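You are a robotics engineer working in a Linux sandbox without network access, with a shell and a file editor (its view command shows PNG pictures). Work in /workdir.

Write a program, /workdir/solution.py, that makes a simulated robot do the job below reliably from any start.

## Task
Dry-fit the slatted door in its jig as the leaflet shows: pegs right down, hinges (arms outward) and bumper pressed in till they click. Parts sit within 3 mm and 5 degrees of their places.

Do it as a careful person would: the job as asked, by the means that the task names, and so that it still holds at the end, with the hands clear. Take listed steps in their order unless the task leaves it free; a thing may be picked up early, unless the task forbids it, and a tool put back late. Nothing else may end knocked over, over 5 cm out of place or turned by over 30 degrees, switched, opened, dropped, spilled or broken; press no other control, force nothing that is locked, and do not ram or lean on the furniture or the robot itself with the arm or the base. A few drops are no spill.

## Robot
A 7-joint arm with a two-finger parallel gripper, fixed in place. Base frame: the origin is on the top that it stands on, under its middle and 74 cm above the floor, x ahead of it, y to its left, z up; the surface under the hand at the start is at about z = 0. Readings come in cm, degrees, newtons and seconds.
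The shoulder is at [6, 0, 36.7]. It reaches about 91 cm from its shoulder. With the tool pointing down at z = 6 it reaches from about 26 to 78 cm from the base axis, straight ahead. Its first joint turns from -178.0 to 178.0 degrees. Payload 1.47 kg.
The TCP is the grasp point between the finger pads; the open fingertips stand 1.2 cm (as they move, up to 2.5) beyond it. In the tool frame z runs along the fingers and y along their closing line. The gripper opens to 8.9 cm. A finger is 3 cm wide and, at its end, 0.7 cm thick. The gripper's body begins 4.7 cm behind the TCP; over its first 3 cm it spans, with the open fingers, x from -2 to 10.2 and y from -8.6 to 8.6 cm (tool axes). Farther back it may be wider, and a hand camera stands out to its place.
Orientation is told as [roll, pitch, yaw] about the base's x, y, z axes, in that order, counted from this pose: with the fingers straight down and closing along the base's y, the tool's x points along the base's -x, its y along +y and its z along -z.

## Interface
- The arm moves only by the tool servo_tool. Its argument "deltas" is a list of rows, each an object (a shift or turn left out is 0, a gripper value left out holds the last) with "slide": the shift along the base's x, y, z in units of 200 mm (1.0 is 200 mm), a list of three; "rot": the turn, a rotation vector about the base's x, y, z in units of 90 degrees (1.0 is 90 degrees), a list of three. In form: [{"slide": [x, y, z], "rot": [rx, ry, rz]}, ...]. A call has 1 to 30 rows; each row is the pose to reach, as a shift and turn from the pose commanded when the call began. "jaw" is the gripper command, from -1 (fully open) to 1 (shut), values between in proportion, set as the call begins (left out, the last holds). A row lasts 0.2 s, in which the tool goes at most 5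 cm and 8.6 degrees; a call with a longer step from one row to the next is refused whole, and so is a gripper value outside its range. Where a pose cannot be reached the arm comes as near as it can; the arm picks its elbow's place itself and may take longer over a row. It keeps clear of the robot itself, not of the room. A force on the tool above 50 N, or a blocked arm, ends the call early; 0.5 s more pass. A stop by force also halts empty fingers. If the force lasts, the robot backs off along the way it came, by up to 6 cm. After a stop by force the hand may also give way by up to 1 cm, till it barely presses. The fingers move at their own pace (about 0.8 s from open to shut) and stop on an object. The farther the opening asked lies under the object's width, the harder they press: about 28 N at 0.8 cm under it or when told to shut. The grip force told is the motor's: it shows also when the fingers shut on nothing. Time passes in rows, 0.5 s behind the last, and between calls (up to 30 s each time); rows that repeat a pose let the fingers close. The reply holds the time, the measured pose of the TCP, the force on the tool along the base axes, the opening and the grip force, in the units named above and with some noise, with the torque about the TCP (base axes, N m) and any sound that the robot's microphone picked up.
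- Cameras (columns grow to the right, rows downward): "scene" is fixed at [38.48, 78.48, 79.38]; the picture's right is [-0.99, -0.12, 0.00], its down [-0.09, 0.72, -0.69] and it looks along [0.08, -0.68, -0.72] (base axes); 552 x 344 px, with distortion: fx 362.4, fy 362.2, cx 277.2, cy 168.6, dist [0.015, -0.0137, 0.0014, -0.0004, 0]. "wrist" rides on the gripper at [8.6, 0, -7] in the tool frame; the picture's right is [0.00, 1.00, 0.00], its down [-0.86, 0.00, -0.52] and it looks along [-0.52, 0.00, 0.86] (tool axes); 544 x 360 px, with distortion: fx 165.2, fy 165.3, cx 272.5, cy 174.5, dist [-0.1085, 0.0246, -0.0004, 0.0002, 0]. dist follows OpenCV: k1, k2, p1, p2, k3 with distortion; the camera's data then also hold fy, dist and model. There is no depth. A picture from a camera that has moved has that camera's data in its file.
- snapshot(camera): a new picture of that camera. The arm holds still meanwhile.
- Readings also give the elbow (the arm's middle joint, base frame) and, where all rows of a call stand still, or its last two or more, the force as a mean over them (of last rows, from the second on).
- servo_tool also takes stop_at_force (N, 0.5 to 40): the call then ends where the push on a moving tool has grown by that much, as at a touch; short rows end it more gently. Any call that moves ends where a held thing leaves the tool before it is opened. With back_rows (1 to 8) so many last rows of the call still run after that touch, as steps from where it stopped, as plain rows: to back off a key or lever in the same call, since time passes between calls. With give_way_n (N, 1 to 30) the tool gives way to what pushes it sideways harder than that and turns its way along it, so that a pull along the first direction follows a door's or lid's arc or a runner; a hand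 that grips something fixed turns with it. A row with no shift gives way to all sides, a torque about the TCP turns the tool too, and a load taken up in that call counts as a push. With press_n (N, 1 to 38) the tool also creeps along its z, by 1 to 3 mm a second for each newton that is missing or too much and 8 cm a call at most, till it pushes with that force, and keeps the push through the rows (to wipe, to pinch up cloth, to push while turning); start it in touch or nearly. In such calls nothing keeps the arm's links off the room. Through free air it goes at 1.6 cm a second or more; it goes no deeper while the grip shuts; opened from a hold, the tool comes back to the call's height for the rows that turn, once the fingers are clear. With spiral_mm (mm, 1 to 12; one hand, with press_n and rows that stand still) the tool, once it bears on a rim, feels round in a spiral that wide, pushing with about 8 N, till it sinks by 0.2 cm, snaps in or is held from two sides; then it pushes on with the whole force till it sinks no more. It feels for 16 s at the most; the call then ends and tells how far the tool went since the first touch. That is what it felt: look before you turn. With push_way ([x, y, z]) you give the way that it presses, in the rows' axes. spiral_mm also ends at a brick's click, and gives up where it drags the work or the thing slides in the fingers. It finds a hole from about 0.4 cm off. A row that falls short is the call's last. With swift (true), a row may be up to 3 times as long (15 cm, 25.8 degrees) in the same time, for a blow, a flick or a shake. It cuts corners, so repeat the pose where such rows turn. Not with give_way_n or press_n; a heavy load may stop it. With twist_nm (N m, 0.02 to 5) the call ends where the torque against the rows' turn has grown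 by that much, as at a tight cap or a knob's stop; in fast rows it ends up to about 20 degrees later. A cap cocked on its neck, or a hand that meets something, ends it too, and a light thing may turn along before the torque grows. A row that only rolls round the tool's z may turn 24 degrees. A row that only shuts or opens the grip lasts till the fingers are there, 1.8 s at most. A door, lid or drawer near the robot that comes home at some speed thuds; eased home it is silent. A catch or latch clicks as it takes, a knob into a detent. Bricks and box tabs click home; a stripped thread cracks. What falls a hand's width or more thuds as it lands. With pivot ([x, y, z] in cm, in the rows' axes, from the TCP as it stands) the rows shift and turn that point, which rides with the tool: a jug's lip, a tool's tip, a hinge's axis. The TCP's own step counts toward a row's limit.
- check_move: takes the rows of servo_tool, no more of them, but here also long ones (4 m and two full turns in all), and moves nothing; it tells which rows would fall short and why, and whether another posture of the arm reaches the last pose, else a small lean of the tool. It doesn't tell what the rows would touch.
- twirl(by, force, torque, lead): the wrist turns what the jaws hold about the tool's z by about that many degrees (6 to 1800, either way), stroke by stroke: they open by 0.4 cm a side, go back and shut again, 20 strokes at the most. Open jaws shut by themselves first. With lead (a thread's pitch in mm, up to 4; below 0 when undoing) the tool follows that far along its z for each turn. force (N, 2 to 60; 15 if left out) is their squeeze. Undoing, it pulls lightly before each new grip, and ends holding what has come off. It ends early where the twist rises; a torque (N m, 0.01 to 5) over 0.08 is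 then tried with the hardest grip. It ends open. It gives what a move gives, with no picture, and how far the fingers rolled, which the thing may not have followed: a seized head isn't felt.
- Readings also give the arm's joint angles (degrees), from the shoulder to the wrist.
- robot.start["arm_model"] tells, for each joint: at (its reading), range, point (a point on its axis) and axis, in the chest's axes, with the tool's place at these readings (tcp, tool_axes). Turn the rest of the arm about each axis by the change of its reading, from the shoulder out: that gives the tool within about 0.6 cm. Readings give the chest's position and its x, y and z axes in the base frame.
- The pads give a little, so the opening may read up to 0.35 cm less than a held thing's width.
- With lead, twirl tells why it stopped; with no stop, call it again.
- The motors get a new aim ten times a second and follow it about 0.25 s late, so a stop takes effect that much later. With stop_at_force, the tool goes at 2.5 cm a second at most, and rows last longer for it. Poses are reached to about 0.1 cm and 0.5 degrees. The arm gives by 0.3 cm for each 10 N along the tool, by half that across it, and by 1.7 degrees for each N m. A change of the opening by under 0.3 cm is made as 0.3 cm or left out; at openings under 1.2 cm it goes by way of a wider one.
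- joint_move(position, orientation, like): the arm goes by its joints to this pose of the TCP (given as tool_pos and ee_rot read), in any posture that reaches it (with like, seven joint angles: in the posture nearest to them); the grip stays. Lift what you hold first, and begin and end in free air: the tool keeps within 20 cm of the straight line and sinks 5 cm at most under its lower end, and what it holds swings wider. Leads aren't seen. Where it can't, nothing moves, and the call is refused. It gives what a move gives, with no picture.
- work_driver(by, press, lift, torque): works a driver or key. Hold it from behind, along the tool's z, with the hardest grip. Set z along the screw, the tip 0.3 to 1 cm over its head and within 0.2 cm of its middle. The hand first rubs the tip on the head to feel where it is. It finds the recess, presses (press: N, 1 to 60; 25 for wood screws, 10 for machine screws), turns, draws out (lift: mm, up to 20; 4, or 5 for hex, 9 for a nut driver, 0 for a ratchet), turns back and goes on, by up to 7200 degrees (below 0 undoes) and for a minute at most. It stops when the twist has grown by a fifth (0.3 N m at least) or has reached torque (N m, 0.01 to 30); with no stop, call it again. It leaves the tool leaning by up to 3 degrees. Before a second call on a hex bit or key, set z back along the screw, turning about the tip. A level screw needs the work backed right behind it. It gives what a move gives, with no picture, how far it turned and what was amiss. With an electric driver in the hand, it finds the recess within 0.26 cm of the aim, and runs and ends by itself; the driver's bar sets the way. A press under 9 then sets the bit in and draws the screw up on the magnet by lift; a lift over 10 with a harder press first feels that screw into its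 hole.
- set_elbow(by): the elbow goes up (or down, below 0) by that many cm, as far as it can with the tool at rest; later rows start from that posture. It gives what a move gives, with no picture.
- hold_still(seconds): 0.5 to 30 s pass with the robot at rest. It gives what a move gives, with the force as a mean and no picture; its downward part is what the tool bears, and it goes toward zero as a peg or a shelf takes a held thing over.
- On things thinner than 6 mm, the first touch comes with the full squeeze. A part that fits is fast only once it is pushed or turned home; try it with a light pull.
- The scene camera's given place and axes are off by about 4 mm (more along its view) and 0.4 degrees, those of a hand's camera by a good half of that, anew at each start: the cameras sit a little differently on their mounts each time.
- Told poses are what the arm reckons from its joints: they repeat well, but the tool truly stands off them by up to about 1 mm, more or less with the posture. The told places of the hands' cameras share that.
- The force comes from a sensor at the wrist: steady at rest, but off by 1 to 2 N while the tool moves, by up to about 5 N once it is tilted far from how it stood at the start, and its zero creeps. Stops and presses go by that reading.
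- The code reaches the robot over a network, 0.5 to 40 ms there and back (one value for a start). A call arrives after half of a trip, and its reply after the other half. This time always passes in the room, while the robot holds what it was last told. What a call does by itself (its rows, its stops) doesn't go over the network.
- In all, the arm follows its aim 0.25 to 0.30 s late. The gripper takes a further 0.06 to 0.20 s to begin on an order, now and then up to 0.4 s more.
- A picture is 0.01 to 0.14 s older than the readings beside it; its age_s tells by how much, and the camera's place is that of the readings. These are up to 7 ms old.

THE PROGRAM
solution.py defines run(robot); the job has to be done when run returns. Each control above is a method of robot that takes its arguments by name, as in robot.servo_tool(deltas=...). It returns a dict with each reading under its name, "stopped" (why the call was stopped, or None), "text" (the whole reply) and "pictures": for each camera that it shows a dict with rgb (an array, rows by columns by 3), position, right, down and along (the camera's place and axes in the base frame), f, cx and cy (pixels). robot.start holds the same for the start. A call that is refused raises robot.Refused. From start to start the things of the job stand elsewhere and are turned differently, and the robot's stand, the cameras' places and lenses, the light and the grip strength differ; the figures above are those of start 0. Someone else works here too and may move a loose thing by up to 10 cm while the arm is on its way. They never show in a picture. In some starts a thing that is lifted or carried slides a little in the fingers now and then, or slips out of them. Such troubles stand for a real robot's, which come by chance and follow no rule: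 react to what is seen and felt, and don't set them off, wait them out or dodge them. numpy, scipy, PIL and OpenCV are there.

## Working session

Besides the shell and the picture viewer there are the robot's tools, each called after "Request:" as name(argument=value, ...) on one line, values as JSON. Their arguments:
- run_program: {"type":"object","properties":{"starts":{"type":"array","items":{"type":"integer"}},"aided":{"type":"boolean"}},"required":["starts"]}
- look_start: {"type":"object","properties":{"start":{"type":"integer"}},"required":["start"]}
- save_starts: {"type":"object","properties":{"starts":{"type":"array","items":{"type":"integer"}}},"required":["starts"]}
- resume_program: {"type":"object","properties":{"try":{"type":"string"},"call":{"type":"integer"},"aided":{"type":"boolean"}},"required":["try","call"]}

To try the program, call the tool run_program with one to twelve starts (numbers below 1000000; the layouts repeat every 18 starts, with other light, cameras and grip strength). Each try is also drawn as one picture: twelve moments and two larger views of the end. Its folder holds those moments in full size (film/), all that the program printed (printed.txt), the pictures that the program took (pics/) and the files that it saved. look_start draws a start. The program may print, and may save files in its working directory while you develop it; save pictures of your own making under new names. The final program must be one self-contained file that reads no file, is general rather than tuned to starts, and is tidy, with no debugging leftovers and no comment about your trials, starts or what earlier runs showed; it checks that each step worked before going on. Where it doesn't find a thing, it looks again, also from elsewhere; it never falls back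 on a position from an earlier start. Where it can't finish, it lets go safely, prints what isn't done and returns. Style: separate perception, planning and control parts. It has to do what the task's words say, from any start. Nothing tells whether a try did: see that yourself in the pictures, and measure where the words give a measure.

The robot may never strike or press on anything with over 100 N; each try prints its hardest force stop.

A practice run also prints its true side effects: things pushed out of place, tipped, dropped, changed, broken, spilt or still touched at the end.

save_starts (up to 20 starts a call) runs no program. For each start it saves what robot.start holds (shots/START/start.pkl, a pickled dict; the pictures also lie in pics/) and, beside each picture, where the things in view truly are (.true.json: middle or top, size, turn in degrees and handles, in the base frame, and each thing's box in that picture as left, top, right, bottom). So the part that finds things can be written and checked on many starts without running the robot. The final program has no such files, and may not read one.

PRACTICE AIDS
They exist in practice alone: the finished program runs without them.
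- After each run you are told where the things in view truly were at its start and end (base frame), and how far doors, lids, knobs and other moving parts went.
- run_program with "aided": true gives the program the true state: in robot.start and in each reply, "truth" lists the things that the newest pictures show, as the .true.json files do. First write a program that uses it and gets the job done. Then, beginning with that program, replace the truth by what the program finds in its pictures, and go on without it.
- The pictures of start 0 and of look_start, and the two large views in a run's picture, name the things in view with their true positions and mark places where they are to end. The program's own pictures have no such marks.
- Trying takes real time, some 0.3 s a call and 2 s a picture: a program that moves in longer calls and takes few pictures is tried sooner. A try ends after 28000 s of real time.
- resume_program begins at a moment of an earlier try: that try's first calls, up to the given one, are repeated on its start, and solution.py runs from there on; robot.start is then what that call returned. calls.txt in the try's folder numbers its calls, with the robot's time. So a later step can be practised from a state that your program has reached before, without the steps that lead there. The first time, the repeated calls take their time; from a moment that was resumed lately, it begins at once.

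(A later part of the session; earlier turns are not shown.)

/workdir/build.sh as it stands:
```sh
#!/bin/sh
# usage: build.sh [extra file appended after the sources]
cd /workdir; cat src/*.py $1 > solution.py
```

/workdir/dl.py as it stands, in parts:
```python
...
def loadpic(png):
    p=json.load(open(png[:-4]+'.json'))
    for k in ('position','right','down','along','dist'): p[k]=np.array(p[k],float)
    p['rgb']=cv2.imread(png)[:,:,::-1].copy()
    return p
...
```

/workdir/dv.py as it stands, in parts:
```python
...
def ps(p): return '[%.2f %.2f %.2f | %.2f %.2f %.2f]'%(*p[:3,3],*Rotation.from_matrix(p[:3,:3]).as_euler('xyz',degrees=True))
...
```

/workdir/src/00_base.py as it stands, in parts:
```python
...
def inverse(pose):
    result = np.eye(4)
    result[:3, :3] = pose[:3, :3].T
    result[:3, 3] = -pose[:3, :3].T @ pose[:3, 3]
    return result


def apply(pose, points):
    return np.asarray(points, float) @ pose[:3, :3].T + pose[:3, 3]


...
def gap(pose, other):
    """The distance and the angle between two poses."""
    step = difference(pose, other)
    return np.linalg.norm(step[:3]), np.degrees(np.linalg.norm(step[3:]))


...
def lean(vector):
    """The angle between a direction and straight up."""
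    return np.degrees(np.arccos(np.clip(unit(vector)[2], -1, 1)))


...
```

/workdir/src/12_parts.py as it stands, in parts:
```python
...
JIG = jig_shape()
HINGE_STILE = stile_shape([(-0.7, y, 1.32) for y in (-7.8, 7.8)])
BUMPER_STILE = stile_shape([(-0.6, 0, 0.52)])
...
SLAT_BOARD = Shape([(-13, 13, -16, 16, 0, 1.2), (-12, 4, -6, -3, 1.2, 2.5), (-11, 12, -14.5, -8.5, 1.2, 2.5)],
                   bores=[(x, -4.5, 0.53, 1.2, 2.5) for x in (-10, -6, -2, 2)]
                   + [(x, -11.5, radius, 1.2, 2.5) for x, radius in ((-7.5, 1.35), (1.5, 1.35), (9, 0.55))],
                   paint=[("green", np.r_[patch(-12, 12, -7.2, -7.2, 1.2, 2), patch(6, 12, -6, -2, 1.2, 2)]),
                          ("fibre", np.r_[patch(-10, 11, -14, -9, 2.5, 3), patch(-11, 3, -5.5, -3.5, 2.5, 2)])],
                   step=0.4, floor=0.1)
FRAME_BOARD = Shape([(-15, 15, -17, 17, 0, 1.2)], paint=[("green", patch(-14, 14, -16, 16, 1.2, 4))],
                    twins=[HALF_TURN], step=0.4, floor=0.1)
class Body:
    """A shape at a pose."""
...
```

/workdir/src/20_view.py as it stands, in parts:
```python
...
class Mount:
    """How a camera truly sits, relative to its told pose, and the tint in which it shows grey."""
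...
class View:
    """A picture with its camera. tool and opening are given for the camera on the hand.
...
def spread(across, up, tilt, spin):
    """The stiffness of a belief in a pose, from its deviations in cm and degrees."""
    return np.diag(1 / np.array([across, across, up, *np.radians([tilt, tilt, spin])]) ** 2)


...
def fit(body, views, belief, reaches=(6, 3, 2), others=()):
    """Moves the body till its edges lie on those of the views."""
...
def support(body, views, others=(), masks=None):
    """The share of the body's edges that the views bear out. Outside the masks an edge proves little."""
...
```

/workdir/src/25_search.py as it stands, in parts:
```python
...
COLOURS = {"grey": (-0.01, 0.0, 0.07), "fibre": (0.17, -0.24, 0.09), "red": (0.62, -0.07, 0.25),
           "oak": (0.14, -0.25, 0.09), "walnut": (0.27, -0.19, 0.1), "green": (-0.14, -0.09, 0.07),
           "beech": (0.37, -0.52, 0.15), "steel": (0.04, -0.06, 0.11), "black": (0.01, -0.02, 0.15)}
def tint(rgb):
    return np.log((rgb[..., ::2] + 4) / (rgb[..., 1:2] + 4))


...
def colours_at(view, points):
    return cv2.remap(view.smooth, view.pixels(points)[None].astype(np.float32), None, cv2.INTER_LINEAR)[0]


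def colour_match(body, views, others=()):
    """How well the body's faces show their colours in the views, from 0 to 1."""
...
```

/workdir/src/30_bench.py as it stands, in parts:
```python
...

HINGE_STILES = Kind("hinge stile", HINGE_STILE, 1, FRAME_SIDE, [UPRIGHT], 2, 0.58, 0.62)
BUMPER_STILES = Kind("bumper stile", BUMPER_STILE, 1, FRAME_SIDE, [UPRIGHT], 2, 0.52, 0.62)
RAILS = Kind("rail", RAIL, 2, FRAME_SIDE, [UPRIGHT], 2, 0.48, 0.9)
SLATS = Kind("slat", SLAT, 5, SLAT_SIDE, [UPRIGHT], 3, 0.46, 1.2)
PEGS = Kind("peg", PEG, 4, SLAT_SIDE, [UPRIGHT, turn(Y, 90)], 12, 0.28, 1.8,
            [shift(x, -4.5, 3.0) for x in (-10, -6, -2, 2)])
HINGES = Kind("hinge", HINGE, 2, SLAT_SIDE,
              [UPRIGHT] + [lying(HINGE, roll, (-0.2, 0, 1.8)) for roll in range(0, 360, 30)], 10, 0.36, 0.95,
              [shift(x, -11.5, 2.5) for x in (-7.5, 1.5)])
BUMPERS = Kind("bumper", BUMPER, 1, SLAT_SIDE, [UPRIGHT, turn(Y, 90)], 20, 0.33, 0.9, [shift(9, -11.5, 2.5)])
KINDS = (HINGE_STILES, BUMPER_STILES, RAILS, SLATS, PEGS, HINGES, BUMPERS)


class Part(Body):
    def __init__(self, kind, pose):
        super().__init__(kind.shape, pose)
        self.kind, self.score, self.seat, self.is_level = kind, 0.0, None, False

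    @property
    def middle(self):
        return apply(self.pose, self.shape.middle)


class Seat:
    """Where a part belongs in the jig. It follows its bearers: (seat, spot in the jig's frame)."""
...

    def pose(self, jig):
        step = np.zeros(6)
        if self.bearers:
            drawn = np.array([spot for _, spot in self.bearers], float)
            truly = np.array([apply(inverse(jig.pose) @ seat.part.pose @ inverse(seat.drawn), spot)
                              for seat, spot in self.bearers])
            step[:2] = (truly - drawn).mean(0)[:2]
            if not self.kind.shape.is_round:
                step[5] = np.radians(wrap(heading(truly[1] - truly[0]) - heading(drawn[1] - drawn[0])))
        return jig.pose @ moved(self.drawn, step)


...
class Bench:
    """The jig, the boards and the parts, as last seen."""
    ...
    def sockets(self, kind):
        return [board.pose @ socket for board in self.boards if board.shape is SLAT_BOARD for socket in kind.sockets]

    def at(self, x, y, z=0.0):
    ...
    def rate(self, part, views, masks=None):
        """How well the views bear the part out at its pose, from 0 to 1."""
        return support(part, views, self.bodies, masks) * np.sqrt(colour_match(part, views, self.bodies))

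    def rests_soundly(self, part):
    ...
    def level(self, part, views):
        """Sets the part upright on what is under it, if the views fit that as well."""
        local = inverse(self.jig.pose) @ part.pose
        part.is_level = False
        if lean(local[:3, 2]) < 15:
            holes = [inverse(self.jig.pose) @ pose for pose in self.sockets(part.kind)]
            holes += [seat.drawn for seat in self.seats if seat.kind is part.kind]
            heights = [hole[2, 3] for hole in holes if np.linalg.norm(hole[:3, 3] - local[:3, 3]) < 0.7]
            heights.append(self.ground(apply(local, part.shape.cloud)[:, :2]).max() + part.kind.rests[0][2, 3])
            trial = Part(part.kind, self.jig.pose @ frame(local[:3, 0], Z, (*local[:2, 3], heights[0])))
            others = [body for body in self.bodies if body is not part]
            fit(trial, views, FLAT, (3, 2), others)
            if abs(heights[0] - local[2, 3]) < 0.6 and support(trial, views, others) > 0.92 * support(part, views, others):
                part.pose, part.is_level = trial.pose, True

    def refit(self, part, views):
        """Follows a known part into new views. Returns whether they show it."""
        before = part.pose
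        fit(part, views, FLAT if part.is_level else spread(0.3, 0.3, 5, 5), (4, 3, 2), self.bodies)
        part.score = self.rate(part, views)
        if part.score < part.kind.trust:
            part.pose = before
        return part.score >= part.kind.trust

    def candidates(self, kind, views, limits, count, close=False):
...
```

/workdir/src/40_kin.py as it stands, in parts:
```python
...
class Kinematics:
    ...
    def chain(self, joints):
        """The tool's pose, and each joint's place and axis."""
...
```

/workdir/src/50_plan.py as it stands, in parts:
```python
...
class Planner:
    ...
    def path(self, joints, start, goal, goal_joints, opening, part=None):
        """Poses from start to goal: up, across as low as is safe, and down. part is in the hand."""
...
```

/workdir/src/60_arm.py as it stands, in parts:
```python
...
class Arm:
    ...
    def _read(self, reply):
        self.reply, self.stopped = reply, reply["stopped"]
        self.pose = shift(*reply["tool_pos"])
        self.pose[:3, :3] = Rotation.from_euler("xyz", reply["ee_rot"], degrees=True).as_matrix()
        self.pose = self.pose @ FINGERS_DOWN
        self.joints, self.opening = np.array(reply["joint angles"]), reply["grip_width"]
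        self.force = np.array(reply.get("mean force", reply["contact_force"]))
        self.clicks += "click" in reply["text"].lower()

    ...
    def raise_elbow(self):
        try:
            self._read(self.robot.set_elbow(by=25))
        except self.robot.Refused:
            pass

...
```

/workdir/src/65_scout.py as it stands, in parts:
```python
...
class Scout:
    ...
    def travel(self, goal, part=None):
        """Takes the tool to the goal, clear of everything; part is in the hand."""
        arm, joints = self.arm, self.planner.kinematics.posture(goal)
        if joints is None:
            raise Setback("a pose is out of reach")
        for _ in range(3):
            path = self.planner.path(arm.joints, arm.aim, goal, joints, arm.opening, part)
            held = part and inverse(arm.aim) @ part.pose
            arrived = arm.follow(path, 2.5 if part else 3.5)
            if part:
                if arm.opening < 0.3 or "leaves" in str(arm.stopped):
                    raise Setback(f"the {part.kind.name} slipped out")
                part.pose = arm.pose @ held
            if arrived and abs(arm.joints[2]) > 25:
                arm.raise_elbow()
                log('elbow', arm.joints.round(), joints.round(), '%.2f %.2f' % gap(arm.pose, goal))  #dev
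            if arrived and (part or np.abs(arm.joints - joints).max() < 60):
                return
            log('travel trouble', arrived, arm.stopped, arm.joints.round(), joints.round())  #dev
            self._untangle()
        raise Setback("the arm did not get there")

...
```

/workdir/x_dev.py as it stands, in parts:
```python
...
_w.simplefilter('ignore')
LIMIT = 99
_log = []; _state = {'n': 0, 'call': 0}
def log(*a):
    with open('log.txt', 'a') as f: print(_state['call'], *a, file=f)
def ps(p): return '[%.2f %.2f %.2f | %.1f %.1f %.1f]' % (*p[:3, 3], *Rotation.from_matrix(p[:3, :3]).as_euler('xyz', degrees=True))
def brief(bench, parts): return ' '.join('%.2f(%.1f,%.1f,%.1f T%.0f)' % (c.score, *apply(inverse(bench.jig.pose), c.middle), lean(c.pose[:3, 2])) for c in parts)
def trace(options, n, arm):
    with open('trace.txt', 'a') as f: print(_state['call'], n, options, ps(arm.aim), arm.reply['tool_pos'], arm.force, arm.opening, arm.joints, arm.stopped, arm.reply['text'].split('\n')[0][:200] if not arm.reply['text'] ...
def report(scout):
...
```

```bash
cd /workdir && cat > st.py <<'EOF'
from dv import *
def log(*a): print(*a)
def brief(bench, parts): return ' '.join('%.2f(%.1f,%.1f,%.1f T%.0f)' % (c.score, *apply(inverse(bench.jig.pose), c.middle), lean(c.pose[:3, 2])) for c in parts)
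def picmap(run):
    calls=[l.split() for l in open(run+'/calls.txt')]
    snaps=[int(c[0]) for c in calls if len(c)>3 and c[3]=='snapshot']
    files=sorted((f for f in glob.glob(run+'/pics/*.png') if not os.path.basename(f).startswith('000')),key=lambda f:int(os.path.basename(f).split('_')[0]))
    return dict(zip(snaps[-len(files):],files))
def load(run,call):
    run=glob.glob('/workdir/runs/%s*'%run)[0]; pm=picmap(run)
    s=pickle.load(open(run+'/s%04d.pkl'%call,'rb'))
    m=Mount(); m.pose,m.grey=s['mount'],s['grey']
    b=Bench(); b.jig=Body(JIG,s['jig']); b.boards=[Body(SLAT_BOARD if k else FRAME_BOARD,p) for k,p in s['boards']]
    K={k.name:k for k in KINDS}
    for n,p,seat,lev in s['parts']:
        q=Part(K[n],p); q.is_level=lev; b.parts.append(q)
        if seat is not None: q.seat=b.seats[seat]; q.seat.part=q
    focus=[next((q for q in b.parts if np.allclose(q.pose,p)),None) or Part(K[n],p) for n,p in s['focus']]
    V=[]
    for v in s['views']:
        w=View(loadpic(pm[v['call']]),m,v['tool'],v['opening']); w.drift=v['drift']; V.append(w)
    return b,V,focus
def rel(b,p): return ps(inverse(b.jig.pose)@(p.pose if hasattr(p,'pose') else p))
EOF
cat > t20.py <<'EOF'
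from st import *
for c in (40,45,62,68,81,92,220):
    b,V,F=load('009',c); p=F[0]
    fit(p,V,spread(.3,.3,5,5),(4,3,2),b.bodies)
    q=Part(BUMPER_STILES,p.pose); O=[x for x in b.bodies if x is not p]
    print(c,rel(b,p),'sup %.2f col %.2f'%(support(p,V,O),colour_match(p,V,O)),'BS sup %.2f'%support(q,V,O), [np.round(np.median(tint(colours_at(v,apply(p.pose,p.shape.paint[0][1])))-v.mount.grey,axis=0),2) for v in V],[np.median(colours_at(v,apply(p.pose,p.shape.paint[0][1])),axis=0).round() for v in V])
EOF
python3 t20.py; grep -c snapshot runs/009_start0/calls.txt; ls runs/009_start0/pics/*.png | wc -l; tail -3 runs/009_start0/calls.txt
```

```text
40 [-27.87 -0.60 2.04 | 0.15 0.17 -0.09] sup 0.83 col 0.76 BS sup 0.70 [array([ 0.17, -0.28], dtype=float32)] [array([156., 125.,  88.], dtype=float32)]
45 [-9.49 0.01 4.34 | 0.15 0.50 -0.11] sup 0.78 col 0.65 BS sup 0.60 [array([ 0.19, -0.31], dtype=float32)] [array([113.,  88.,  59.], dtype=float32)]
62 [-9.51 -0.03 2.94 | 0.15 0.30 0.04] sup 0.77 col 0.53 BS sup 0.63 [array([ 0.2 , -0.31], dtype=float32), array([ 0.22, -0.34], dtype=float32)] [array([130., 101.,  68.], dtype=float32), array([140., 106.,  70.], dtype=float32)]
68 [-9.44 -0.04 2.91 | 0.17 -0.61 0.03] sup 0.81 col 0.57 BS sup 0.69 [array([ 0.23, -0.35], dtype=float32), array([ 0.13, -0.24], dtype=float32)] [array([145., 110.,  72.], dtype=float32), array([245., 203., 150.], dtype=float32)]
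81 [-19.87 -0.54 2.06 | -0.04 -0.17 179.99] sup 0.51 col 0.54 BS sup 0.72 [array([ 0.2 , -0.32], dtype=float32), array([ 0.21, -0.34], dtype=float32)] [array([147., 115.,  77.], dtype=float32), array([147., 113.,  75.], dtype=float32)]
92 [-9.65 0.01 3.36 | -2.23 2.43 -0.61] sup 0.50 col 0.57 BS sup 0.45 [array([ 0.2 , -0.32], dtype=float32), array([ 0.21, -0.32], dtype=float32)] [array([132., 102.,  68.], dtype=float32), array([152., 116.,  77.], dtype=float32)]
220 [-9.63 -0.01 3.40 | -2.15 1.43 -0.62] sup 0.50 col 0.55 BS sup 0.45 [array([ 0.2 , -0.31], dtype=float32), array([ 0.21, -0.32], dtype=float32)] [array([147., 114.,  76.], dtype=float32), array([138., 103.,  68.], dtype=float32)]
141
143
371 817.9 s servo_tool
372 817.9 s snapshot
373 821.4 s servo_tool
```

```bash
cd /workdir && python3 - <<'EOF'
import re
def sub(f,a,b,n=1):
    s=open(f).read(); assert a in s,(f,a); open(f,'w').write(s.replace(a,b,n))
sub('src/25_search.py','"oak": (0.14, -0.25, 0.09)','"oak": (0.17, -0.28, 0.11)')
sub('src/30_bench.py','2, 0.58, 0.62)','2, 0.38, 0.62)')
sub('src/30_bench.py','2, 0.52, 0.62)','2, 0.38, 0.62)')
sub('src/30_bench.py','2, 0.48, 0.9)','2, 0.4, 0.9)')
sub('src/30_bench.py','3, 0.46, 1.2)','3, 0.42, 1.2)')
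sub('src/30_bench.py','''KINDS = (HINGE_STILES, BUMPER_STILES, RAILS, SLATS, PEGS, HINGES, BUMPERS)
''','''KINDS = (HINGE_STILES, BUMPER_STILES, RAILS, SLATS, PEGS, HINGES, BUMPERS)
LOOKALIKES = {HINGE_STILES: BUMPER_STILE, BUMPER_STILES: HINGE_STILE}
''')
sub('src/30_bench.py','''        return support(part, views, self.bodies, masks) * np.sqrt(colour_match(part, views, self.bodies))
''','''        others = [body for body in self.bodies if body is not part]
        borne = support(part, views, others, masks)
        if part.kind in LOOKALIKES and support(Body(LOOKALIKES[part.kind], part.pose), views, others, masks) > borne:
            return 0.0
        return borne * np.sqrt(colour_match(part, views, others))
''')
sub('src/30_bench.py','''        if part.score < part.kind.trust:
            part.pose = before
        return part.score >= part.kind.trust
''','''        if part.score < 0.9 * part.kind.trust:
            part.pose = before
        return part.pose is not before
''')
sub('src/30_bench.py','''        return [board.pose @ socket for board in self.boards if board.shape is SLAT_BOARD for socket in kind.sockets]
''','''        """The poses at which something holds a part of the kind: on the slat board, and in the jig."""
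        return ([board.pose @ socket for board in self.boards if board.shape is SLAT_BOARD for socket in kind.sockets]
                + [seat.pose(self.jig) for seat in self.seats if seat.kind is kind and seat.is_open])
''')
sub('src/30_bench.py','''    def pose(self, jig):
''','''    @property
    def is_open(self):
        return not self.part and all(seat.part for seat, _ in self.bearers)

    def pose(self, jig):
''')
sub('src/30_bench.py','''            holes += [seat.drawn for seat in self.seats if seat.kind is part.kind]
''','')
sub('src/65_scout.py','''            if arrived and abs(arm.joints[2]) > 25:
                arm.raise_elbow()
                log('elbow', arm.joints.round(), joints.round(), '%.2f %.2f' % gap(arm.pose, goal))  #dev
            if arrived and (part or np.abs(arm.joints - joints).max() < 60):
                return
''','''            elbow = self.planner.kinematics.chain(joints)[1][3, 2]
            if arrived and arm.elbow < elbow - 5:
                arm.raise_elbow()
                log('elbow', arm.joints.round(), joints.round(), arm.elbow, elbow)  #dev
            if arrived and (part or arm.elbow > elbow - 15 and np.abs(arm.joints - joints)[4:].max() < 90):
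                return
''')
sub('src/60_arm.py','''        self.joints, self.opening = np.array(reply["joint angles"]), reply["grip_width"]
''','''        self.joints, self.opening, self.elbow = np.array(reply["joint angles"]), reply["grip_width"], reply["elbow"][2]
''')
sub('x_dev.py','''    with open('log.txt', 'a') as f: print(_state['call'], *a, file=f)
''','''    with open('log.txt', 'a') as f: print(_state['call'], *a, file=f)
    if a[0] == 'SETBACK':
        _state['n'] += 1
        if _state['n'] > MAXSET: raise RuntimeError('too many setbacks')
''')
sub('x_dev.py','LIMIT = 99','LIMIT = 99; MAXSET = 2')
EOF
./build.sh x_dev.py; python3 -c "
import pickle;s=pickle.load(open('shots/0/start.pkl','rb'));print([k for k in s], s['elbow'])"
```

```text
['stopped', 'text', 'time', 'tool_pos', 'ee_rot', 'contact_force', 'torque', 'grip_width', 'finger_force', 'joint angles', 'elbow', 'chest position', 'chest axes', 'pictures', 'arm_model'] [6.31, -13.49, 63.31]
```

Request:
run_program(starts=[0])

```text
start 0: the program ran to its end; ended at 631 s after 374 calls; force stops 0; side effects: none; picture: runs/010_start0/film.png
truly, at the start (base frame, cm): door jig middle [48.8, 7.8, 1.4], turned 135.0 degrees; hinge stile middle [68.9, -11.6, 2.1], turned 135.0 degrees; bumper stile middle [63.2, -5.9, 2.1], turned 135.0 degrees; half-lap rail middle [73.0, -18.5, 2.1], turned -135.0 degrees; half-lap rail middle [78.3, -23.8, 2.1], turned -135.0 degrees; walnut slat middle [29.6, 16.8, 1.8], turned -135.0 degrees; walnut slat middle [26.0, 20.4, 1.8], turned -135.0 degrees; walnut slat middle [22.5, 23.9, 1.8], turned -135.0 degrees; walnut slat middle [19.0, 27.4, 1.8], turned -135.0 degrees; walnut slat middle [15.4, 31.0, 1.8], turned -135.0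 degrees; corner peg middle [37.8, 25.1, 3.0], turned 135.0 degrees; corner peg middle [35.0, 27.9, 3.0], turned 135.0 degrees; corner peg middle [32.2, 30.8, 3.0], turned 135.0 degrees; corner peg middle [29.3, 33.6, 3.0], turned 135.0 degrees; press-in hinge middle [40.9, 32.0, 4.5], turned 135.0 degrees; press-in hinge middle [34.5, 38.3, 4.5], turned 135.0 degrees
truly, at the end (base frame, cm): door jig middle [48.8, 7.8, 1.4], turned 135.0 degrees; hinge stile middle [55.5, 1.1, 3.0], turned 135.0 degrees; bumper stile middle [42.1, 14.5, 3.0], turned 135.0 degrees; half-lap rail middle [39.1, -2.0, 3.0], turned -45.0 degrees; half-lap rail middle [58.5, 17.5, 3.0], turned 135.0 degrees; walnut slat middle [29.6, 16.8, 1.8], turned -135.0 degrees; walnut slat middle [26.0, 20.4, 1.8], turned -135.0 degrees; walnut slat middle [22.5, 23.9, 1.8], turned -135.0 degrees; walnut slat middle [19.0, 27.4, 1.8], turned -135.0 degrees; walnut slat middle [15.4, 31.0, 1.8], turned -135.0 degrees; corner peg middle [45.8, -8.7, 3.9], turned 150.0 degrees; corner peg middle [44.2, -6.4, 4.4], turned 13.0 degrees; corner peg middle [32.4, 4.8, 3.9], turned 135.0 degrees; corner peg middle [65.2, 10.8, 3.9], turned 141.0 degrees; press-in hinge middle [40.9, 32.0, 4.5], turned 135.0 degrees; press-in hinge middle [34.5, 38.3, 4.5], turned 135.0 degrees
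ine 1802, in advance
    return self.check(part, seat)
           ~~~~~~~~~~^^^^^^^^^^^^
  File "solution.py", line 1780, in check
    raise Astray(part)
<run_path>.Astray: the peg is not as it was seen

During handling of the above exception, another exception occurred:

Traceback (most recent call last):
  File "solution.py", line 1895, in run
    try: _run(_Counted(robot))
         ~~~~^^^^^^^^^^^^^^^^^
  File "solution.py", line 1848, in run
    Job(robot).run()
    ~~~~~~~~~~~~~~^^
  File "solution.py", line 1841, in run
    if not self.fill(seat):
           ~~~~~~~~~^^^^^^
  File "solution.py", line 1832, in fill
    log('SETBACK', setback)  #dev
    ~~~^^^^^^^^^^^^^^^^^^^^
  File "solution.py", line 1857, in log
    if _state['n'] > MAXSET: raise RuntimeError('too many setbacks')
                             ^^^^^^^^^^^^^^^^^^^^^^^^^^^^^^^^^^^^^^^
RuntimeError: too many setbacks

calls 374 real 843 cpu 17 setbacks 4
```

```bash
cd /workdir; cat runs/010_start0/log.txt | cut -c1-260 | head -170; ls runs/010_start0/*.jpg | tr '\n' ' ' | sed 's#runs/010_start0/##g'
```

```text
33 stock hinge stile 0.72(-27.9,-0.5,2.1 T1) 0.00(-19.8,-0.5,2.1 T2) 0.00(-27.8,-4.7,2.1 T1) 0.00(-27.8,3.6,2.1 T1) 0.00(-19.9,-4.7,2.2 T2) 0.00(-19.8,3.6,2.1 T2)
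33 stock bumper stile 0.59(-19.8,-0.5,2.1 T2) 0.30(-19.8,3.6,2.1 T2) 0.27(-19.9,-4.7,2.2 T2) 0.17(-43.3,0.4,2.0 T5) 0.00(-43.3,4.9,2.0 T5) 0.00(-35.6,-1.8,2.2 T2)
33 stock rail 0.79(-43.1,1.5,2.2 T0) 0.76(-35.6,1.5,2.1 T0) 0.33(-43.1,4.4,2.2 T0) 0.31(-35.7,-1.5,2.1 T0) 0.31(-43.1,-1.5,2.2 T0) 0.24(-43.1,-6.7,2.2 T0) 0.23(-35.6,4.8,2.1 T0)
33 stock slat 0.62(30.0,7.2,1.7 T1) 0.61(35.0,7.2,1.6 T0) 0.60(25.0,7.2,1.7 T1) 0.59(40.0,7.2,1.7 T2) 0.58(20.1,7.2,1.7 T0) 0.34(30.0,1.9,1.7 T1) 0.34(20.0,1.3,1.8 T1) 0.28(25.0,1.9,1.7 T1) 0.13(34.1,1.8,1.8 T3)
33 jig [48.77 7.69 -0.06 | -0.0 -0.2 135.0] mount [0.09 0.32 0.05 | -0.1 0.3 -0.1] ['[30.00 -0.04 -0.14 | -0.1 0.3 -0.0]', '[-37.40 -0.50 0.05 | -0.1 0.0 0.0]']
33    hinge stile 0.72(-27.9,-0.5,2.1 T0)
33    bumper stile 0.59(-19.8,-0.5,2.1 T2)
33    rail 0.79(-43.1,1.5,2.1 T0) 0.76(-35.6,1.5,2.1 T0)
33    slat 0.62(30.0,7.1,1.8 T0) 0.61(35.0,7.2,1.6 T0) 0.60(25.0,7.2,1.8 T0) 0.59(40.0,7.1,1.8 T0) 0.58(20.1,7.2,1.8 T0)
33    peg 0.49(20.0,-4.5,2.9 T0) 0.48(24.0,-4.6,2.9 T0) 0.44(28.0,-4.6,2.9 T0) 0.53(32.0,-4.6,2.9 T0)
33    hinge 0.48(22.7,-11.5,4.5 T0) 0.41(31.7,-11.5,4.4 T0)
33    bumper 0.64(39.0,-11.5,2.4 T0)
33 MOVE hinge stile 0.63 [-27.85 -0.49 4.35 | 180.0 0.0 90.0]
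37 last look hinge stile 0.78 moved 0.07 0.1
42 gripped 5.00 of 5.00 [ 0.06 -0.05  0.49] off 0.05 0.23
45 in hand 0.79 [-0.00 0.02 -0.02 | 0.1 0.2 0.1] drift 0.03 0.02
52   settled [-0.05 0.01 0.01 | 0.2 -0.3 0.3]
53   lowered True [0.01 -0.02 0.13 | 0.3 0.3 -0.0] [-1.   1.   1.2] [-0.15, 0.15, -0.26]
61   home? hinge stile 0.68 [-0.01 -0.00 0.03 | 0.0 -0.0 -0.0] 0.04
61 MOVE bumper stile 0.64 [-19.89 -0.49 4.36 | -178.6 -0.1 -90.1]
64 last look bumper stile 0.71 moved 0.06 1.2
69 gripped 5.00 of 5.00 [ 0.12 -0.29  0.15] off 0.05 0.21
72 in hand 0.66 [0.01 0.04 -0.01 | -0.0 -0.1 -0.0] drift 0.06 0.03
79   settled [-0.00 0.03 -0.01 | 0.1 0.0 0.0]
80   lowered True [-0.07 -0.02 0.28 | 0.2 0.1 -0.1] [-0.2  0.3  0.3] [-0.03, 0.09, -0.05]
82 in hand 0.66 [0.01 0.03 -0.02 | -0.0 0.0 -0.0] drift 0.05 0.03
89   settled [0.01 -0.04 -0.01 | 0.1 -0.0 0.0]
90   lowered True [-0.04 0.01 0.05 | -0.0 -0.0 0.0] [ 0.5 -0.3 -1.7] [0.04, 0.05, 0.0]
97   home? bumper stile 0.66 [-0.04 0.05 0.01 | -0.0 -0.0 -0.1] 0.08
97 MOVE rail 0.76 [-35.65 1.49 4.42 | 180.0 -0.0 -90.0]
100 last look rail 0.79 moved 0.02 0.1
105 gripped 4.46 of 4.50 [ 0.08 -0.15 -0.06] off 0.05 0.25
108 in hand 0.85 [-0.00 0.04 0.02 | 0.0 -0.3 -0.1] drift 0.05 0.03
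115   settled [-0.01 -0.01 -0.02 | 0.1 -0.2 0.1]
116   lowered True [0.02 0.00 0.92 | 0.4 0.5 0.1] [-0.3 -0.2  0.3] [0.03, -0.03, 0.01]
118 in hand 0.87 [0.01 0.03 0.00 | 0.0 0.0 0.0] drift 0.04 0.03
125   settled [-0.04 -0.07 -0.02 | -0.1 0.2 0.1]
126   lowered True [0.04 -0.10 0.93 | 0.0 0.4 -0.0] [-0.3  0.1  0.8] [-0.07, -0.12, 0.0]
128 in hand 0.86 [0.01 -0.01 0.02 | 0.0 -0.1 0.0] drift 0.04 0.03
135   settled [0.01 0.01 0.04 | 0.2 -0.1 0.0]
136   lowered True [-0.01 -0.02 0.07 | 0.1 0.3 -0.1] [-0.1  0.7  3. ] [0.22, 0.39, -0.05]
145   home? rail 0.66 [-0.05 -0.06 0.01 | -0.0 -0.0 -180.0] 0.08
150 dragged [69.72 -21.03 5.65 | 180.0 -15.5 -18.1] [79.05 -24.12 5.64 | 180.0 -14.9 -18.1] [ 2.6 -0.9  4.3] None
156 inspect rail 0.74(-34.7,5.6,2.1 T0) 0.27(-32.5,13.4,2.0 T1) 0.24(-36.0,5.9,2.1 T1) 0.23(-33.5,5.4,2.1 T7) 0.21(-33.5,5.2,2.1 T1) 0.18(-33.5,10.0,2.0 T1)
156 MOVE rail 0.74 [-34.71 5.60 4.40 | 180.0 -0.0 -105.8]
159 last look rail 0.78 moved 0.04 0.0
164 gripped 4.46 of 4.50 [-0.16  0.14  0.86] off 0.09 0.15
167 in hand 0.85 [0.07 0.05 -0.01 | 0.0 -0.8 -0.0] drift 0.06 0.03
174   settled [-0.03 -0.04 0.02 | -0.2 0.4 -0.3]
175   lowered True [-0.04 -0.03 0.20 | -0.2 0.4 -0.3] [ 0.5 -0.3 -1.2] [0.04, 0.06, 0.05]
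177 in hand 0.85 [0.01 -0.02 -0.01 | 0.0 0.1 -0.0] drift 0.06 0.03
184   settled [0.01 -0.00 -0.07 | -0.2 0.3 0.2]
185   lowered True [-0.05 -0.01 0.02 | -0.3 0.0 0.1] [ 0.3  0.  -0.1] [-0.02, 0.02, 0.02]
192   home? rail 0.77 [-0.01 0.00 -0.00 | -0.0 0.0 0.2] 0.05
192 MOVE peg 1.19 [20.00 -4.51 5.81 | -180.0 -0.0 180.0]
195 last look peg 0.49 moved 0.11 0.0
201 gripped 0.97 of 0.94 [ 0.39 -0.28 -0.27] off 0.04 0.35
204 in hand 0.26 [0.01 0.00 0.00 | 0.0 -0.1 0.0] drift 0.04 0.03
211   settled [0.05 -0.08 -0.06 | 0.3 0.1 0.1]
212   lowered True [0.00 -0.03 0.04 | 0.0 0.4 0.1] [0.4 0.  0.3] [-0.02, 0.06, 0.01]
219   top at 0.11 [0.4 0.1 0.5]
220     push 0.11 2.5 0
221     push 0.08 6.6 0
222     push 0.10 8.7 0
223     push 0.08 12.9 0
224     push 0.08 15.8 0
228 SETBACK the peg is not as it was seen
234 inspect peg 0.27(-9.5,13.7,3.8 T0) 0.10(-13.0,5.7,2.3 T94) 0.08(-17.0,14.5,0.6 T94) 0.07(-3.3,16.1,5.8 T8) 0.07(-13.8,8.0,2.4 T90) 0.07(2.2,17.1,2.3 T87)
234 MOVE peg 1.19 [24.00 -4.56 5.79 | 180.0 0.0 180.0]
238 last look peg 0.48 moved 0.08 0.0
244 gripped 0.97 of 0.94 [ 0.18  0.12 -0.15] off 0.11 0.34
248 in hand 0.48 [-0.02 -0.00 -0.01 | 0.0 0.1 -0.0] drift 0.05 0.04
255   settled [-0.01 0.02 0.00 | 0.0 0.1 -0.0]
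256   lowered True [0.17 -0.01 1.60 | 0.0 0.5 -0.0] [0.3 0.  2.3] [0.03, 0.08, 0.02]
257   spiral 1.61 time: 428.6
tool_pos: [45.84, -8.88, 8.16]
ee_rot: [-0.1, -0.7, 134.2]
contact_force: [-0.4, 1.2, 7.1]
mean force: [-0.38, 0.63, 7.91]
torque: [0.06, 0.03, 0.01]
grip_width: 0.94
finger_force: 27.8
joint angles: [5.8, 20.4, -16.2, 140.5, 17.1, 21.2, 20.4]
elbow: [21.0, 0.09, 62.41]
joints allow a tu
259 in hand 0.04 [-0.00 0.00 -0.00 | 0.0 0.0 -0.0] drift 0.08 0.05
266   settled [-0.05 0.00 0.03 | -0.1 0.5 0.2]
267   lowered True [0.00 -0.01 1.62 | -0.1 0.5 0.2] [ 0.5 -0.1  0.9] [0.03, 0.08, 0.01]
268   spiral 1.61 time: 454.6
tool_pos: [46.17, -8.77, 8.17]
ee_rot: [-0.2, -0.4, 135.6]
contact_force: [-1.4, 1.6, 7.5]
mean force: [-0.74, 0.58, 7.87]
torque: [0.07, 0.05, 0.01]
grip_width: 0.94
finger_force: 27.6
joint angles: [5.4, 20.6, -15.6, 140.2, 16.6, 20.9, 19.6]
elbow: [21.1, -0.01, 62.32]
joints allow a t
270 in hand 0.24 [-0.00 0.00 -0.00 | -0.0 -0.0 0.0] drift 0.08 0.05
277   settled [-0.01 0.06 0.06 | -0.1 -0.0 0.3]
278   lowered True [-0.00 0.02 1.63 | 0.0 -0.0 0.2] [-0.1  0.   1.2] [0.02, 0.0, 0.01]
279   spiral 1.62 time: 481.0
tool_pos: [46.12, -8.57, 8.17]
ee_rot: [-0.1, -0.3, 136.1]
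contact_force: [-1.9, -0.6, 7.7]
mean force: [-1.15, 0.48, 7.9]
torque: [-0.12, 0.11, 0.01]
grip_width: 0.94
finger_force: 27.5
joint angles: [5.5, 20.5, -15.4, 140.5, 16.0, 20.7, 19.9]
elbow: [21.1, 0.0, 62.41]
joints allow a tu
287   top at 0.08 [0.1 0.  0.1]
288     push 0.08 2.2 0
289     push 0.07 6.8 0
290     push 0.06 9.5 0
291     push 0.06 14.1 0
292     push 0.06 16.2 0
296 SETBACK the peg is not as it was seen
302 inspect peg 0.29(-9.5,13.7,3.8 T0) 0.15(0.0,16.7,2.4 T89) 0.11(-13.2,6.8,2.5 T90) 0.11(-13.2,5.7,2.4 T88) 0.10(-2.8,16.7,2.4 T93) 0.08(1.3,16.4,4.0 T91)
302   home? peg 0.29 [0.01 -0.06 -0.00 | -0.0 0.0 0.0] 0.06
302 MOVE peg 1.32 [28.02 -4.57 5.76 | -180.0 -0.0 180.0]
306 last look peg 0.43 moved 0.16 0.0
312 gripped 0.97 of 0.94 [ 0.08  0.03 -0.05] off 0.09 0.28
315 in hand 0.32 [-0.03 0.00 -0.01 | -0.0 0.1 0.0] drift 0.07 0.03
322   settled [0.04 0.01 -0.05 | 0.0 -0.1 -0.2]
323   lowered True [0.04 -0.01 1.64 | 0.0 -0.1 -0.2] [-0.1  0.  -0.2] [0.01, -0.01, 0.01]
324   spiral -0.18 time: 556.3
tool_pos: [32.34, 4.83, 6.49]
ee_rot: [0.6, -0.1, 134.8]
contact_force: [-0.3, 0.0, 1.0]
mean force: [-0.9, -0.18, 6.28]
torque: [-0.05, 0.02, 0.01]
grip_width: 0.97
finger_force: 28.7
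joint angles: [27.6, 8.8, -11.5, 167.4, 18.8, 4.7, 42.7]
elbow: [15.0, 3.48, 64.91]
joints allow a turn
331   top at 0.04 [-0.2 -0.2  0.5]
332     push 0.03 4.9 0
333     push 0.03 16.0 0
337   home? peg 0.43 [-0.01 0.14 0.00 | -0.0 0.0 0.0] 0.14
337 MOVE peg 1.19 [32.01 -4.58 5.74 | 180.0 0.0 180.0]
340 last look peg 0.50 moved 0.13 0.0
343 gripped 0.97 of 0.94 [ 0.27  0.32 -0.15] off 0.05 0.31
347 in hand 0.27 [-0.02 0.00 -0.01 | -0.0 0.0 0.0] drift 0.03 0.02
354   settled [-0.01 0.01 -0.02 | -0.3 0.3 0.2]
355   lowered True [0.06 0.07 1.64 | -0.3 0.3 0.2] [-0.6  0.4 -0.6] [0.0, 0.0, 0.01]
356   spiral -0.10 time: 611.3
tool_pos: [64.94, 10.67, 6.48]
ee_rot: [-2.3, 1.2, 134.8]
contact_force: [0.0, 0.8, 0.5]
mean force: [-1.19, 0.87, 6.7]
torque: [0.0, -0.01, 0.01]
grip_width: 0.97
finger_force: 28.3
joint angles: [18.7, 45.8, -9.4, 97.7, 12.3, 35.0, 47.4]
elbow: [29.58, 7.11, 53.41]
joints allow a turn 
363   top at 0.14 [0.5 0.1 0.5]
364     push 0.11 2.6 0
365     push 0.11 5.4 0
366     push 0.11 6.8 0
367     push 0.13 9.4 0
368     push 0.12 10.8 0
369     push 0.12 13.9 0
370     push 0.09 15.4 0
374 SETBACK the peg is not as it was seen
374 Traceback (most recent call last):
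s0037_last.jpg s0045_held.jpg s0061_check.jpg s0064_last.jpg s0072_held.jpg s0082_held.jpg s0097_check.jpg s0100_last.jpg s0108_held.jpg s0118_held.jpg s0128_held.jpg s0145_check.jpg s0156_rail.jpg s0159_last.jpg s0167_held.jpg s0177_held.jpg s0192_check.jpg s0195_last.jpg s0204_held.jpg s0228_check.jpg s0234_peg.jpg s0238_last.jpg s0248_held.jpg s0259_held.jpg s0270_held.jpg s0296_check.jpg s0302_peg.jpg s0306_last.jpg s0315_held.jpg s0337_check.jpg s0340_last.jpg s0347_held.jpg s0374_check.jpg 
```

```bash
cd /workdir && python3 - <<'EOF'
import cv2,numpy as np
r='runs/010_start0/'
fs=['s0195_last','s0204_held','s0228_check','s0248_held','s0315_held','s0337_check','s0347_held','s0374_check','s0234_peg']
ims=[cv2.imread(r+f+'.jpg') for f in fs]
im=np.hstack(ims); print(im.shape)
n=im.shape[1]//300
t=[im[:,300*i:300*i+300] for i in range(n)]
while len(t)%6: t.append(t[0]*0)
cv2.imwrite('v/a.png',np.vstack([np.hstack(t[i:i+6]) for i in range(0,len(t),6)]))
EOF
sed -n '33,100p' runs/010_start0/calls.txt | awk '{printf "%s:%s%s ", $1,$2,($4=="snapshot"?"S":"")}'
```

```text
(300, 3300, 3)
33:72.4S 34:85.4 35:86.6 36:87.7 37:87.7S 38:91.8 39:92.5 40:93.3 41:94.0 42:95.9 43:97.1 44:99.9 45:99.9S 46:100.9 47:101.7 48:102.4 49:103.2 50:103.9 51:104.7 52:105.5 53:108.6 54:109.8 55:111.1 56:111.9 57:111.9S 58:113.1 59:119.7 60:125.3 61:125.3S 62:130.3 63:131.4 64:131.4S 65:135.4 66:136.2 67:137.0 68:137.7 69:139.4 70:140.6 71:146.2 72:146.2S 73:147.2 74:148.0 75:148.7 76:149.5 77:150.2 78:151.0 79:151.8 80:154.2 81:155.2 82:155.2S 83:156.0 84:156.7 85:157.5 86:158.3 87:159.0 88:159.8 89:160.5 90:163.9 91:165.3 92:166.6 93:167.4 94:167.4S 95:168.6 96:172.2 97:172.2S 98:177.6 99:178.7 100:178.7S 
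```

View /workdir/v/a.png

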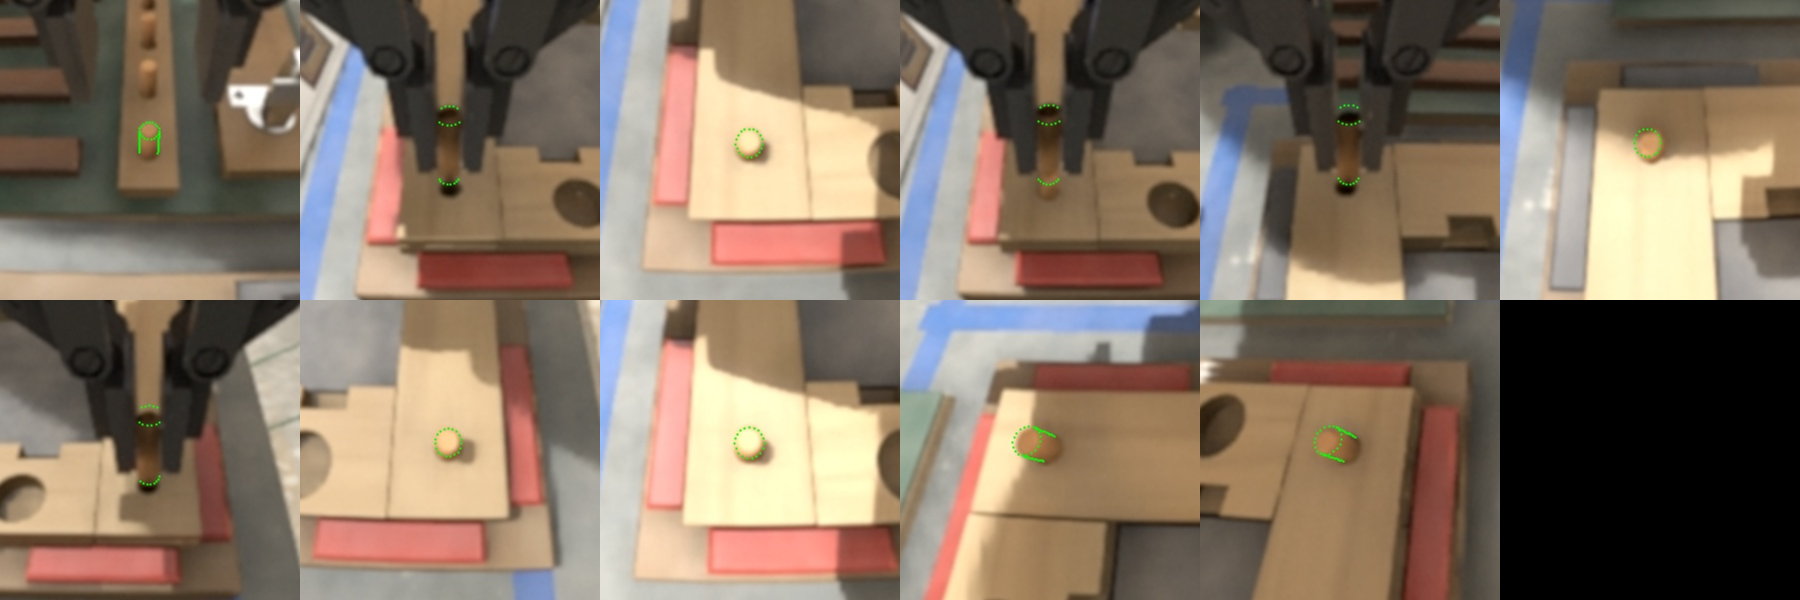

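```bash
cd /workdir && python3 - <<'EOF'
import re,numpy as np
L={}
for l in open('runs/010_start0/trace.txt'):
    m=re.match(r'(\d+) (\d+) (\{.*?\}) \[(.*?)\] \[(.*?)\] \[(.*?)\] (\S+) \[(.*?)\] (.*)',l)
    if m: L[int(m[1])]=m
for c in list(range(109,117))+list(range(119,127))+list(range(348,357)):
    m=L[c]; a=np.array(m[4].replace('|','').split(),float); p=np.array(m[5].split(','),float)
    print(c,m[2],m[3],a,(p-a[:3]).round(2),m[6],m[8],m[9][:260] if 'press' in m[3] else '')
EOF
sed -n '322,325p;354,357p' runs/010_start0/calls.txt; grep -E "^(257|324) " runs/010_start0/trace.txt | cut -c150-700
```

```text
322 549.8 s servo_tool
323 552.0 s servo_tool
324 556.3 s servo_tool
325 557.2 s servo_tool
354 597.3 s servo_tool
355 599.8 s servo_tool
356 611.3 s servo_tool
357 612.5 s servo_tool
.8  20.4 -16.2 140.5  17.1  21.2  20.4] None  []
   8.8 -11.5 167.4  18.8   4.7  42.7] stopped in row 5: it sank and bears again, or is held from two sides; the commanded pose is now the measured one  []Traceback (most recent call last):
  File "<stdin>", line 7, in <module>
KeyError: 109
```

```bash
cd /workdir && python3 - <<'EOF'
import re,numpy as np
L={}
for l in open('runs/010_start0/trace.txt'):
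    m=re.match(r'(\d+) (\d+) (\{.*?\}) \[(.*?)\] \[(.*?)\] \[(.*?)\] (\S+) \[(.*?)\] (.*)',l)
    if m: L[int(m[1])]=m
print(sorted(L)[85:110])
for c in list(range(107,127))+list(range(346,357)):
  if c in L:
    m=L[c]; a=np.array(m[4].replace('|','').split(),float); p=np.array(m[5].split(','),float)
    print(c,m[2],m[3],a,(p-a[:3]).round(2),m[6],m[8],m[9][:260] if 'press' in m[3] else '')
EOF
grep -n -A3 "^108 \|^109 " runs/010_start0/trace.txt | cut -c1-200 | head
```

```text
[114, 116, 117, 119, 120, 121, 122, 123, 124, 125, 126, 127, 129, 130, 131, 132, 133, 134, 135, 138, 142, 143, 144, 146, 147]
107 23 {} [ 39.06  -2.01   6.79 180.    -0.2  134.9 ] [0.04 0.01 0.01]  0.8 -0.4 -1.2   -1.7   13.8   -1.3  156.2    1.8   10.2 -139.7 
110 1 {} [ 39.05  -2.     6.31 180.    -0.4  134.8 ] [ 0.02 -0.01 -0.02]  0.5 -0.2 -1.3   -3.2   15.     0.   155.9    3.     9.5 -141.  
111 1 {} [  39.05   -1.99    6.31 -180.     -0.3   134.7 ] [ 0.02 -0.03 -0.02]  0.4 -0.3 -1.2   -3.2   15.     0.   155.9    3.     9.5 -141.  
112 1 {} [  39.04   -1.98    6.3  -180.     -0.2   134.7 ] [ 0.03 -0.04 -0.05]  0.6 -0.2 -1.    -1.9   15.1   -1.2  156.     1.9    9.2 -139.8 
113 1 {} [ 39.03  -1.97   6.32 179.9   -0.3  134.6 ] [ 0.03 -0.03 -0.07]  0.6 -0.1 -0.9   -1.9   15.1   -1.1  156.     1.9    9.2 -139.8 
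114 1 {} [ 39.02  -1.97   6.34 179.8   -0.4  134.6 ] [ 0.04 -0.03 -0.02]  0.5 -0.2 -1.3   -3.2   14.9    0.   155.9    3.1    9.6 -140.6 
116 20 {'stop_at_force': 4.5} [ 39.02  -1.97   4.71 179.8   -0.4  134.8 ] [ 0.04 -0.05  1.34] -0.3 -0.2  0.3   -2.8   15.6   -0.3  156.4    2.5    7.8 -140.4 
117 2 {} [ 39.02  -1.97   6.63 179.8   -0.4  134.8 ] [0.03 0.04 0.03] -0.1  0.1 -1.1   -3.7   14.1    0.6  156.2    3.    10.  -141.  
119 1 {} [ 39.03  -2.04   6.28 179.9   -0.4  134.8 ] [ 0.05 -0.05  0.  ]  0.4  0.  -1.1   -4.1   15.1    0.7  156.     3.1    9.2 -141.3 
120 1 {} [  39.     -2.      6.28 -180.     -0.3   134.8 ] [0.06 0.05 0.07]  0.6 -0.1 -1.    -2.5   14.9   -0.6  156.2    2.     9.1 -139.9 
121 1 {} [ 38.97  -2.06   6.23 180.    -0.4  134.8 ] [ 0.   -0.03  0.02]  0.5  0.1 -0.8   -2.8   15.    -0.5  156.3    2.     8.9 -140.1 
122 1 {} [ 39.02  -2.02   6.25 180.    -0.5  134.7 ] [ 0.03  0.03 -0.02]  0.5  0.1 -0.9   -2.5   15.1   -0.6  156.1    2.     8.9 -139.9 
123 1 {} [ 39.    -2.06   6.29 179.9   -0.6  134.7 ] [ 0.01 -0.01  0.01]  0.7 -0.1 -0.9   -4.2   15.     0.7  156.1    3.     9.2 -141.3 
124 1 {} [  39.02   -2.03    6.27 -180.     -0.5   134.7 ] [-0.01 -0.03  0.03]  0.8  0.  -0.9   -4.1   15.     0.7  156.1    3.     9.2 -141.2 
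125 1 {} [  39.03   -2.02    6.26 -179.9    -0.4   134.7 ] [0.02 0.06 0.  ]  0.4 -0.4 -1.3   -2.6   15.    -0.5  156.2    1.8    9.  -139.8 
126 20 {'stop_at_force': 4.5} [  39.03   -2.02    4.66 -179.9    -0.4   134.7 ] [0.1  0.02 1.4 ] -0.3  0.1  0.8   -2.5   15.6   -0.6  156.1    1.7    8.3 -139.6 
346 6 {} [  65.26   10.68    9.18 -180.      0.2   -45.  ] [ 0.08 -0.04  0.06] -0.1  0.1 -0.5  19.1  44.3 -10.5  94.2  10.9  42.5  48.2 
348 2 {} [ 65.25  10.67   8.63 180.     0.2  -45.  ] [ 0.03  0.06 -0.01] -0.2  0.1 -0.5  19.1  45.  -10.4  94.2  11.1  41.8  48.2 
349 1 {} [ 65.23  10.63   8.64 180.     0.3  -45.1 ] [-0.05 -0.04  0.01]  0.4  0.2 -0.6  19.   44.8 -10.4  94.5  11.1  41.7  48.1 
350 1 {} [ 65.28  10.68   8.62 180.     0.3  -45.1 ] [0.01 0.06 0.01]  0.1 -0.1 -0.1  19.2  45.  -10.5  94.2  11.2  41.9  48.7 
351 1 {} [ 65.25  10.64   8.62 180.     0.4  -45.  ] [ 0.04 -0.05  0.  ]  0.1 -0.1 -0.1  19.1  45.  -10.5  94.2  11.2  41.8  48.5 
352 1 {} [ 65.22  10.69   8.63 180.     0.5  -44.9 ] [0.06 0.01 0.01]  0.3  0.1 -0.3  18.6  44.9 -10.   94.3  11.5  41.8  47.7 
353 1 {} [ 65.2   10.67   8.63 179.9    0.4  -44.9 ] [-0.01  0.02  0.01]  0.2 -0.1 -0.6  19.   45.1 -10.4  93.8  11.   42.6  48.3 
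354 1 {} [  65.24   10.66    8.62 -180.      0.4   -45.  ] [ 0.02  0.01 -0.01]  0.1  0.7 -0.1  18.6  44.9 -10.   94.2  11.5  41.8  47.7 
355 30 {'stop_at_force': 4.5} [  65.24   10.66    6.28 -180.      0.4   -45.  ] [0.02 0.09 1.94] -0.6  0.4 -0.6 18.6 45.4 -9.9 94.1 11.5 41.5 47.7 
356 5 {'press_n': 10, 'push_way': [0, 0, -1], 'spiral_mm': 3} [  65.24   10.66    8.22 -180.      0.4   -45.  ] [-0.3   0.01 -1.74] -1.19  0.87  6.7  18.7 45.8 -9.4 97.7 12.3 35.  47.4 stopped in row 5: it sank and bears again, or is held from two sides; the commanded pose is now the measured one  []
84:109 2 {} [39.06 -2.00 6.28 | 180.0 -0.4 134.8] [39.06, -2.01, 6.23] [ 0.4 -0.1 -1. ] 4.46 [-3.300e+00  1.520e+01  1.000e-01  1.559e+02  3.000e+00  9.300e+00
85- -1.411e+02] None  []
86-110 1 {} [39.05 -2.00 6.31 | 180.0 -0.4 134.8] [39.07, -2.01, 6.29] [ 0.5 -0.2 -1.3] 4.46 [  -3.2   15.     0.   155.9    3.     9.5 -141. ] None  []
87-111 1 {} [39.05 -1.99 6.31 | -180.0 -0.3 134.7] [39.07, -2.02, 6.29] [ 0.4 -0.3 -1.2] 4.46 [  -3.2   15.     0.   155.9    3.     9.5 -141. ] None  []
```

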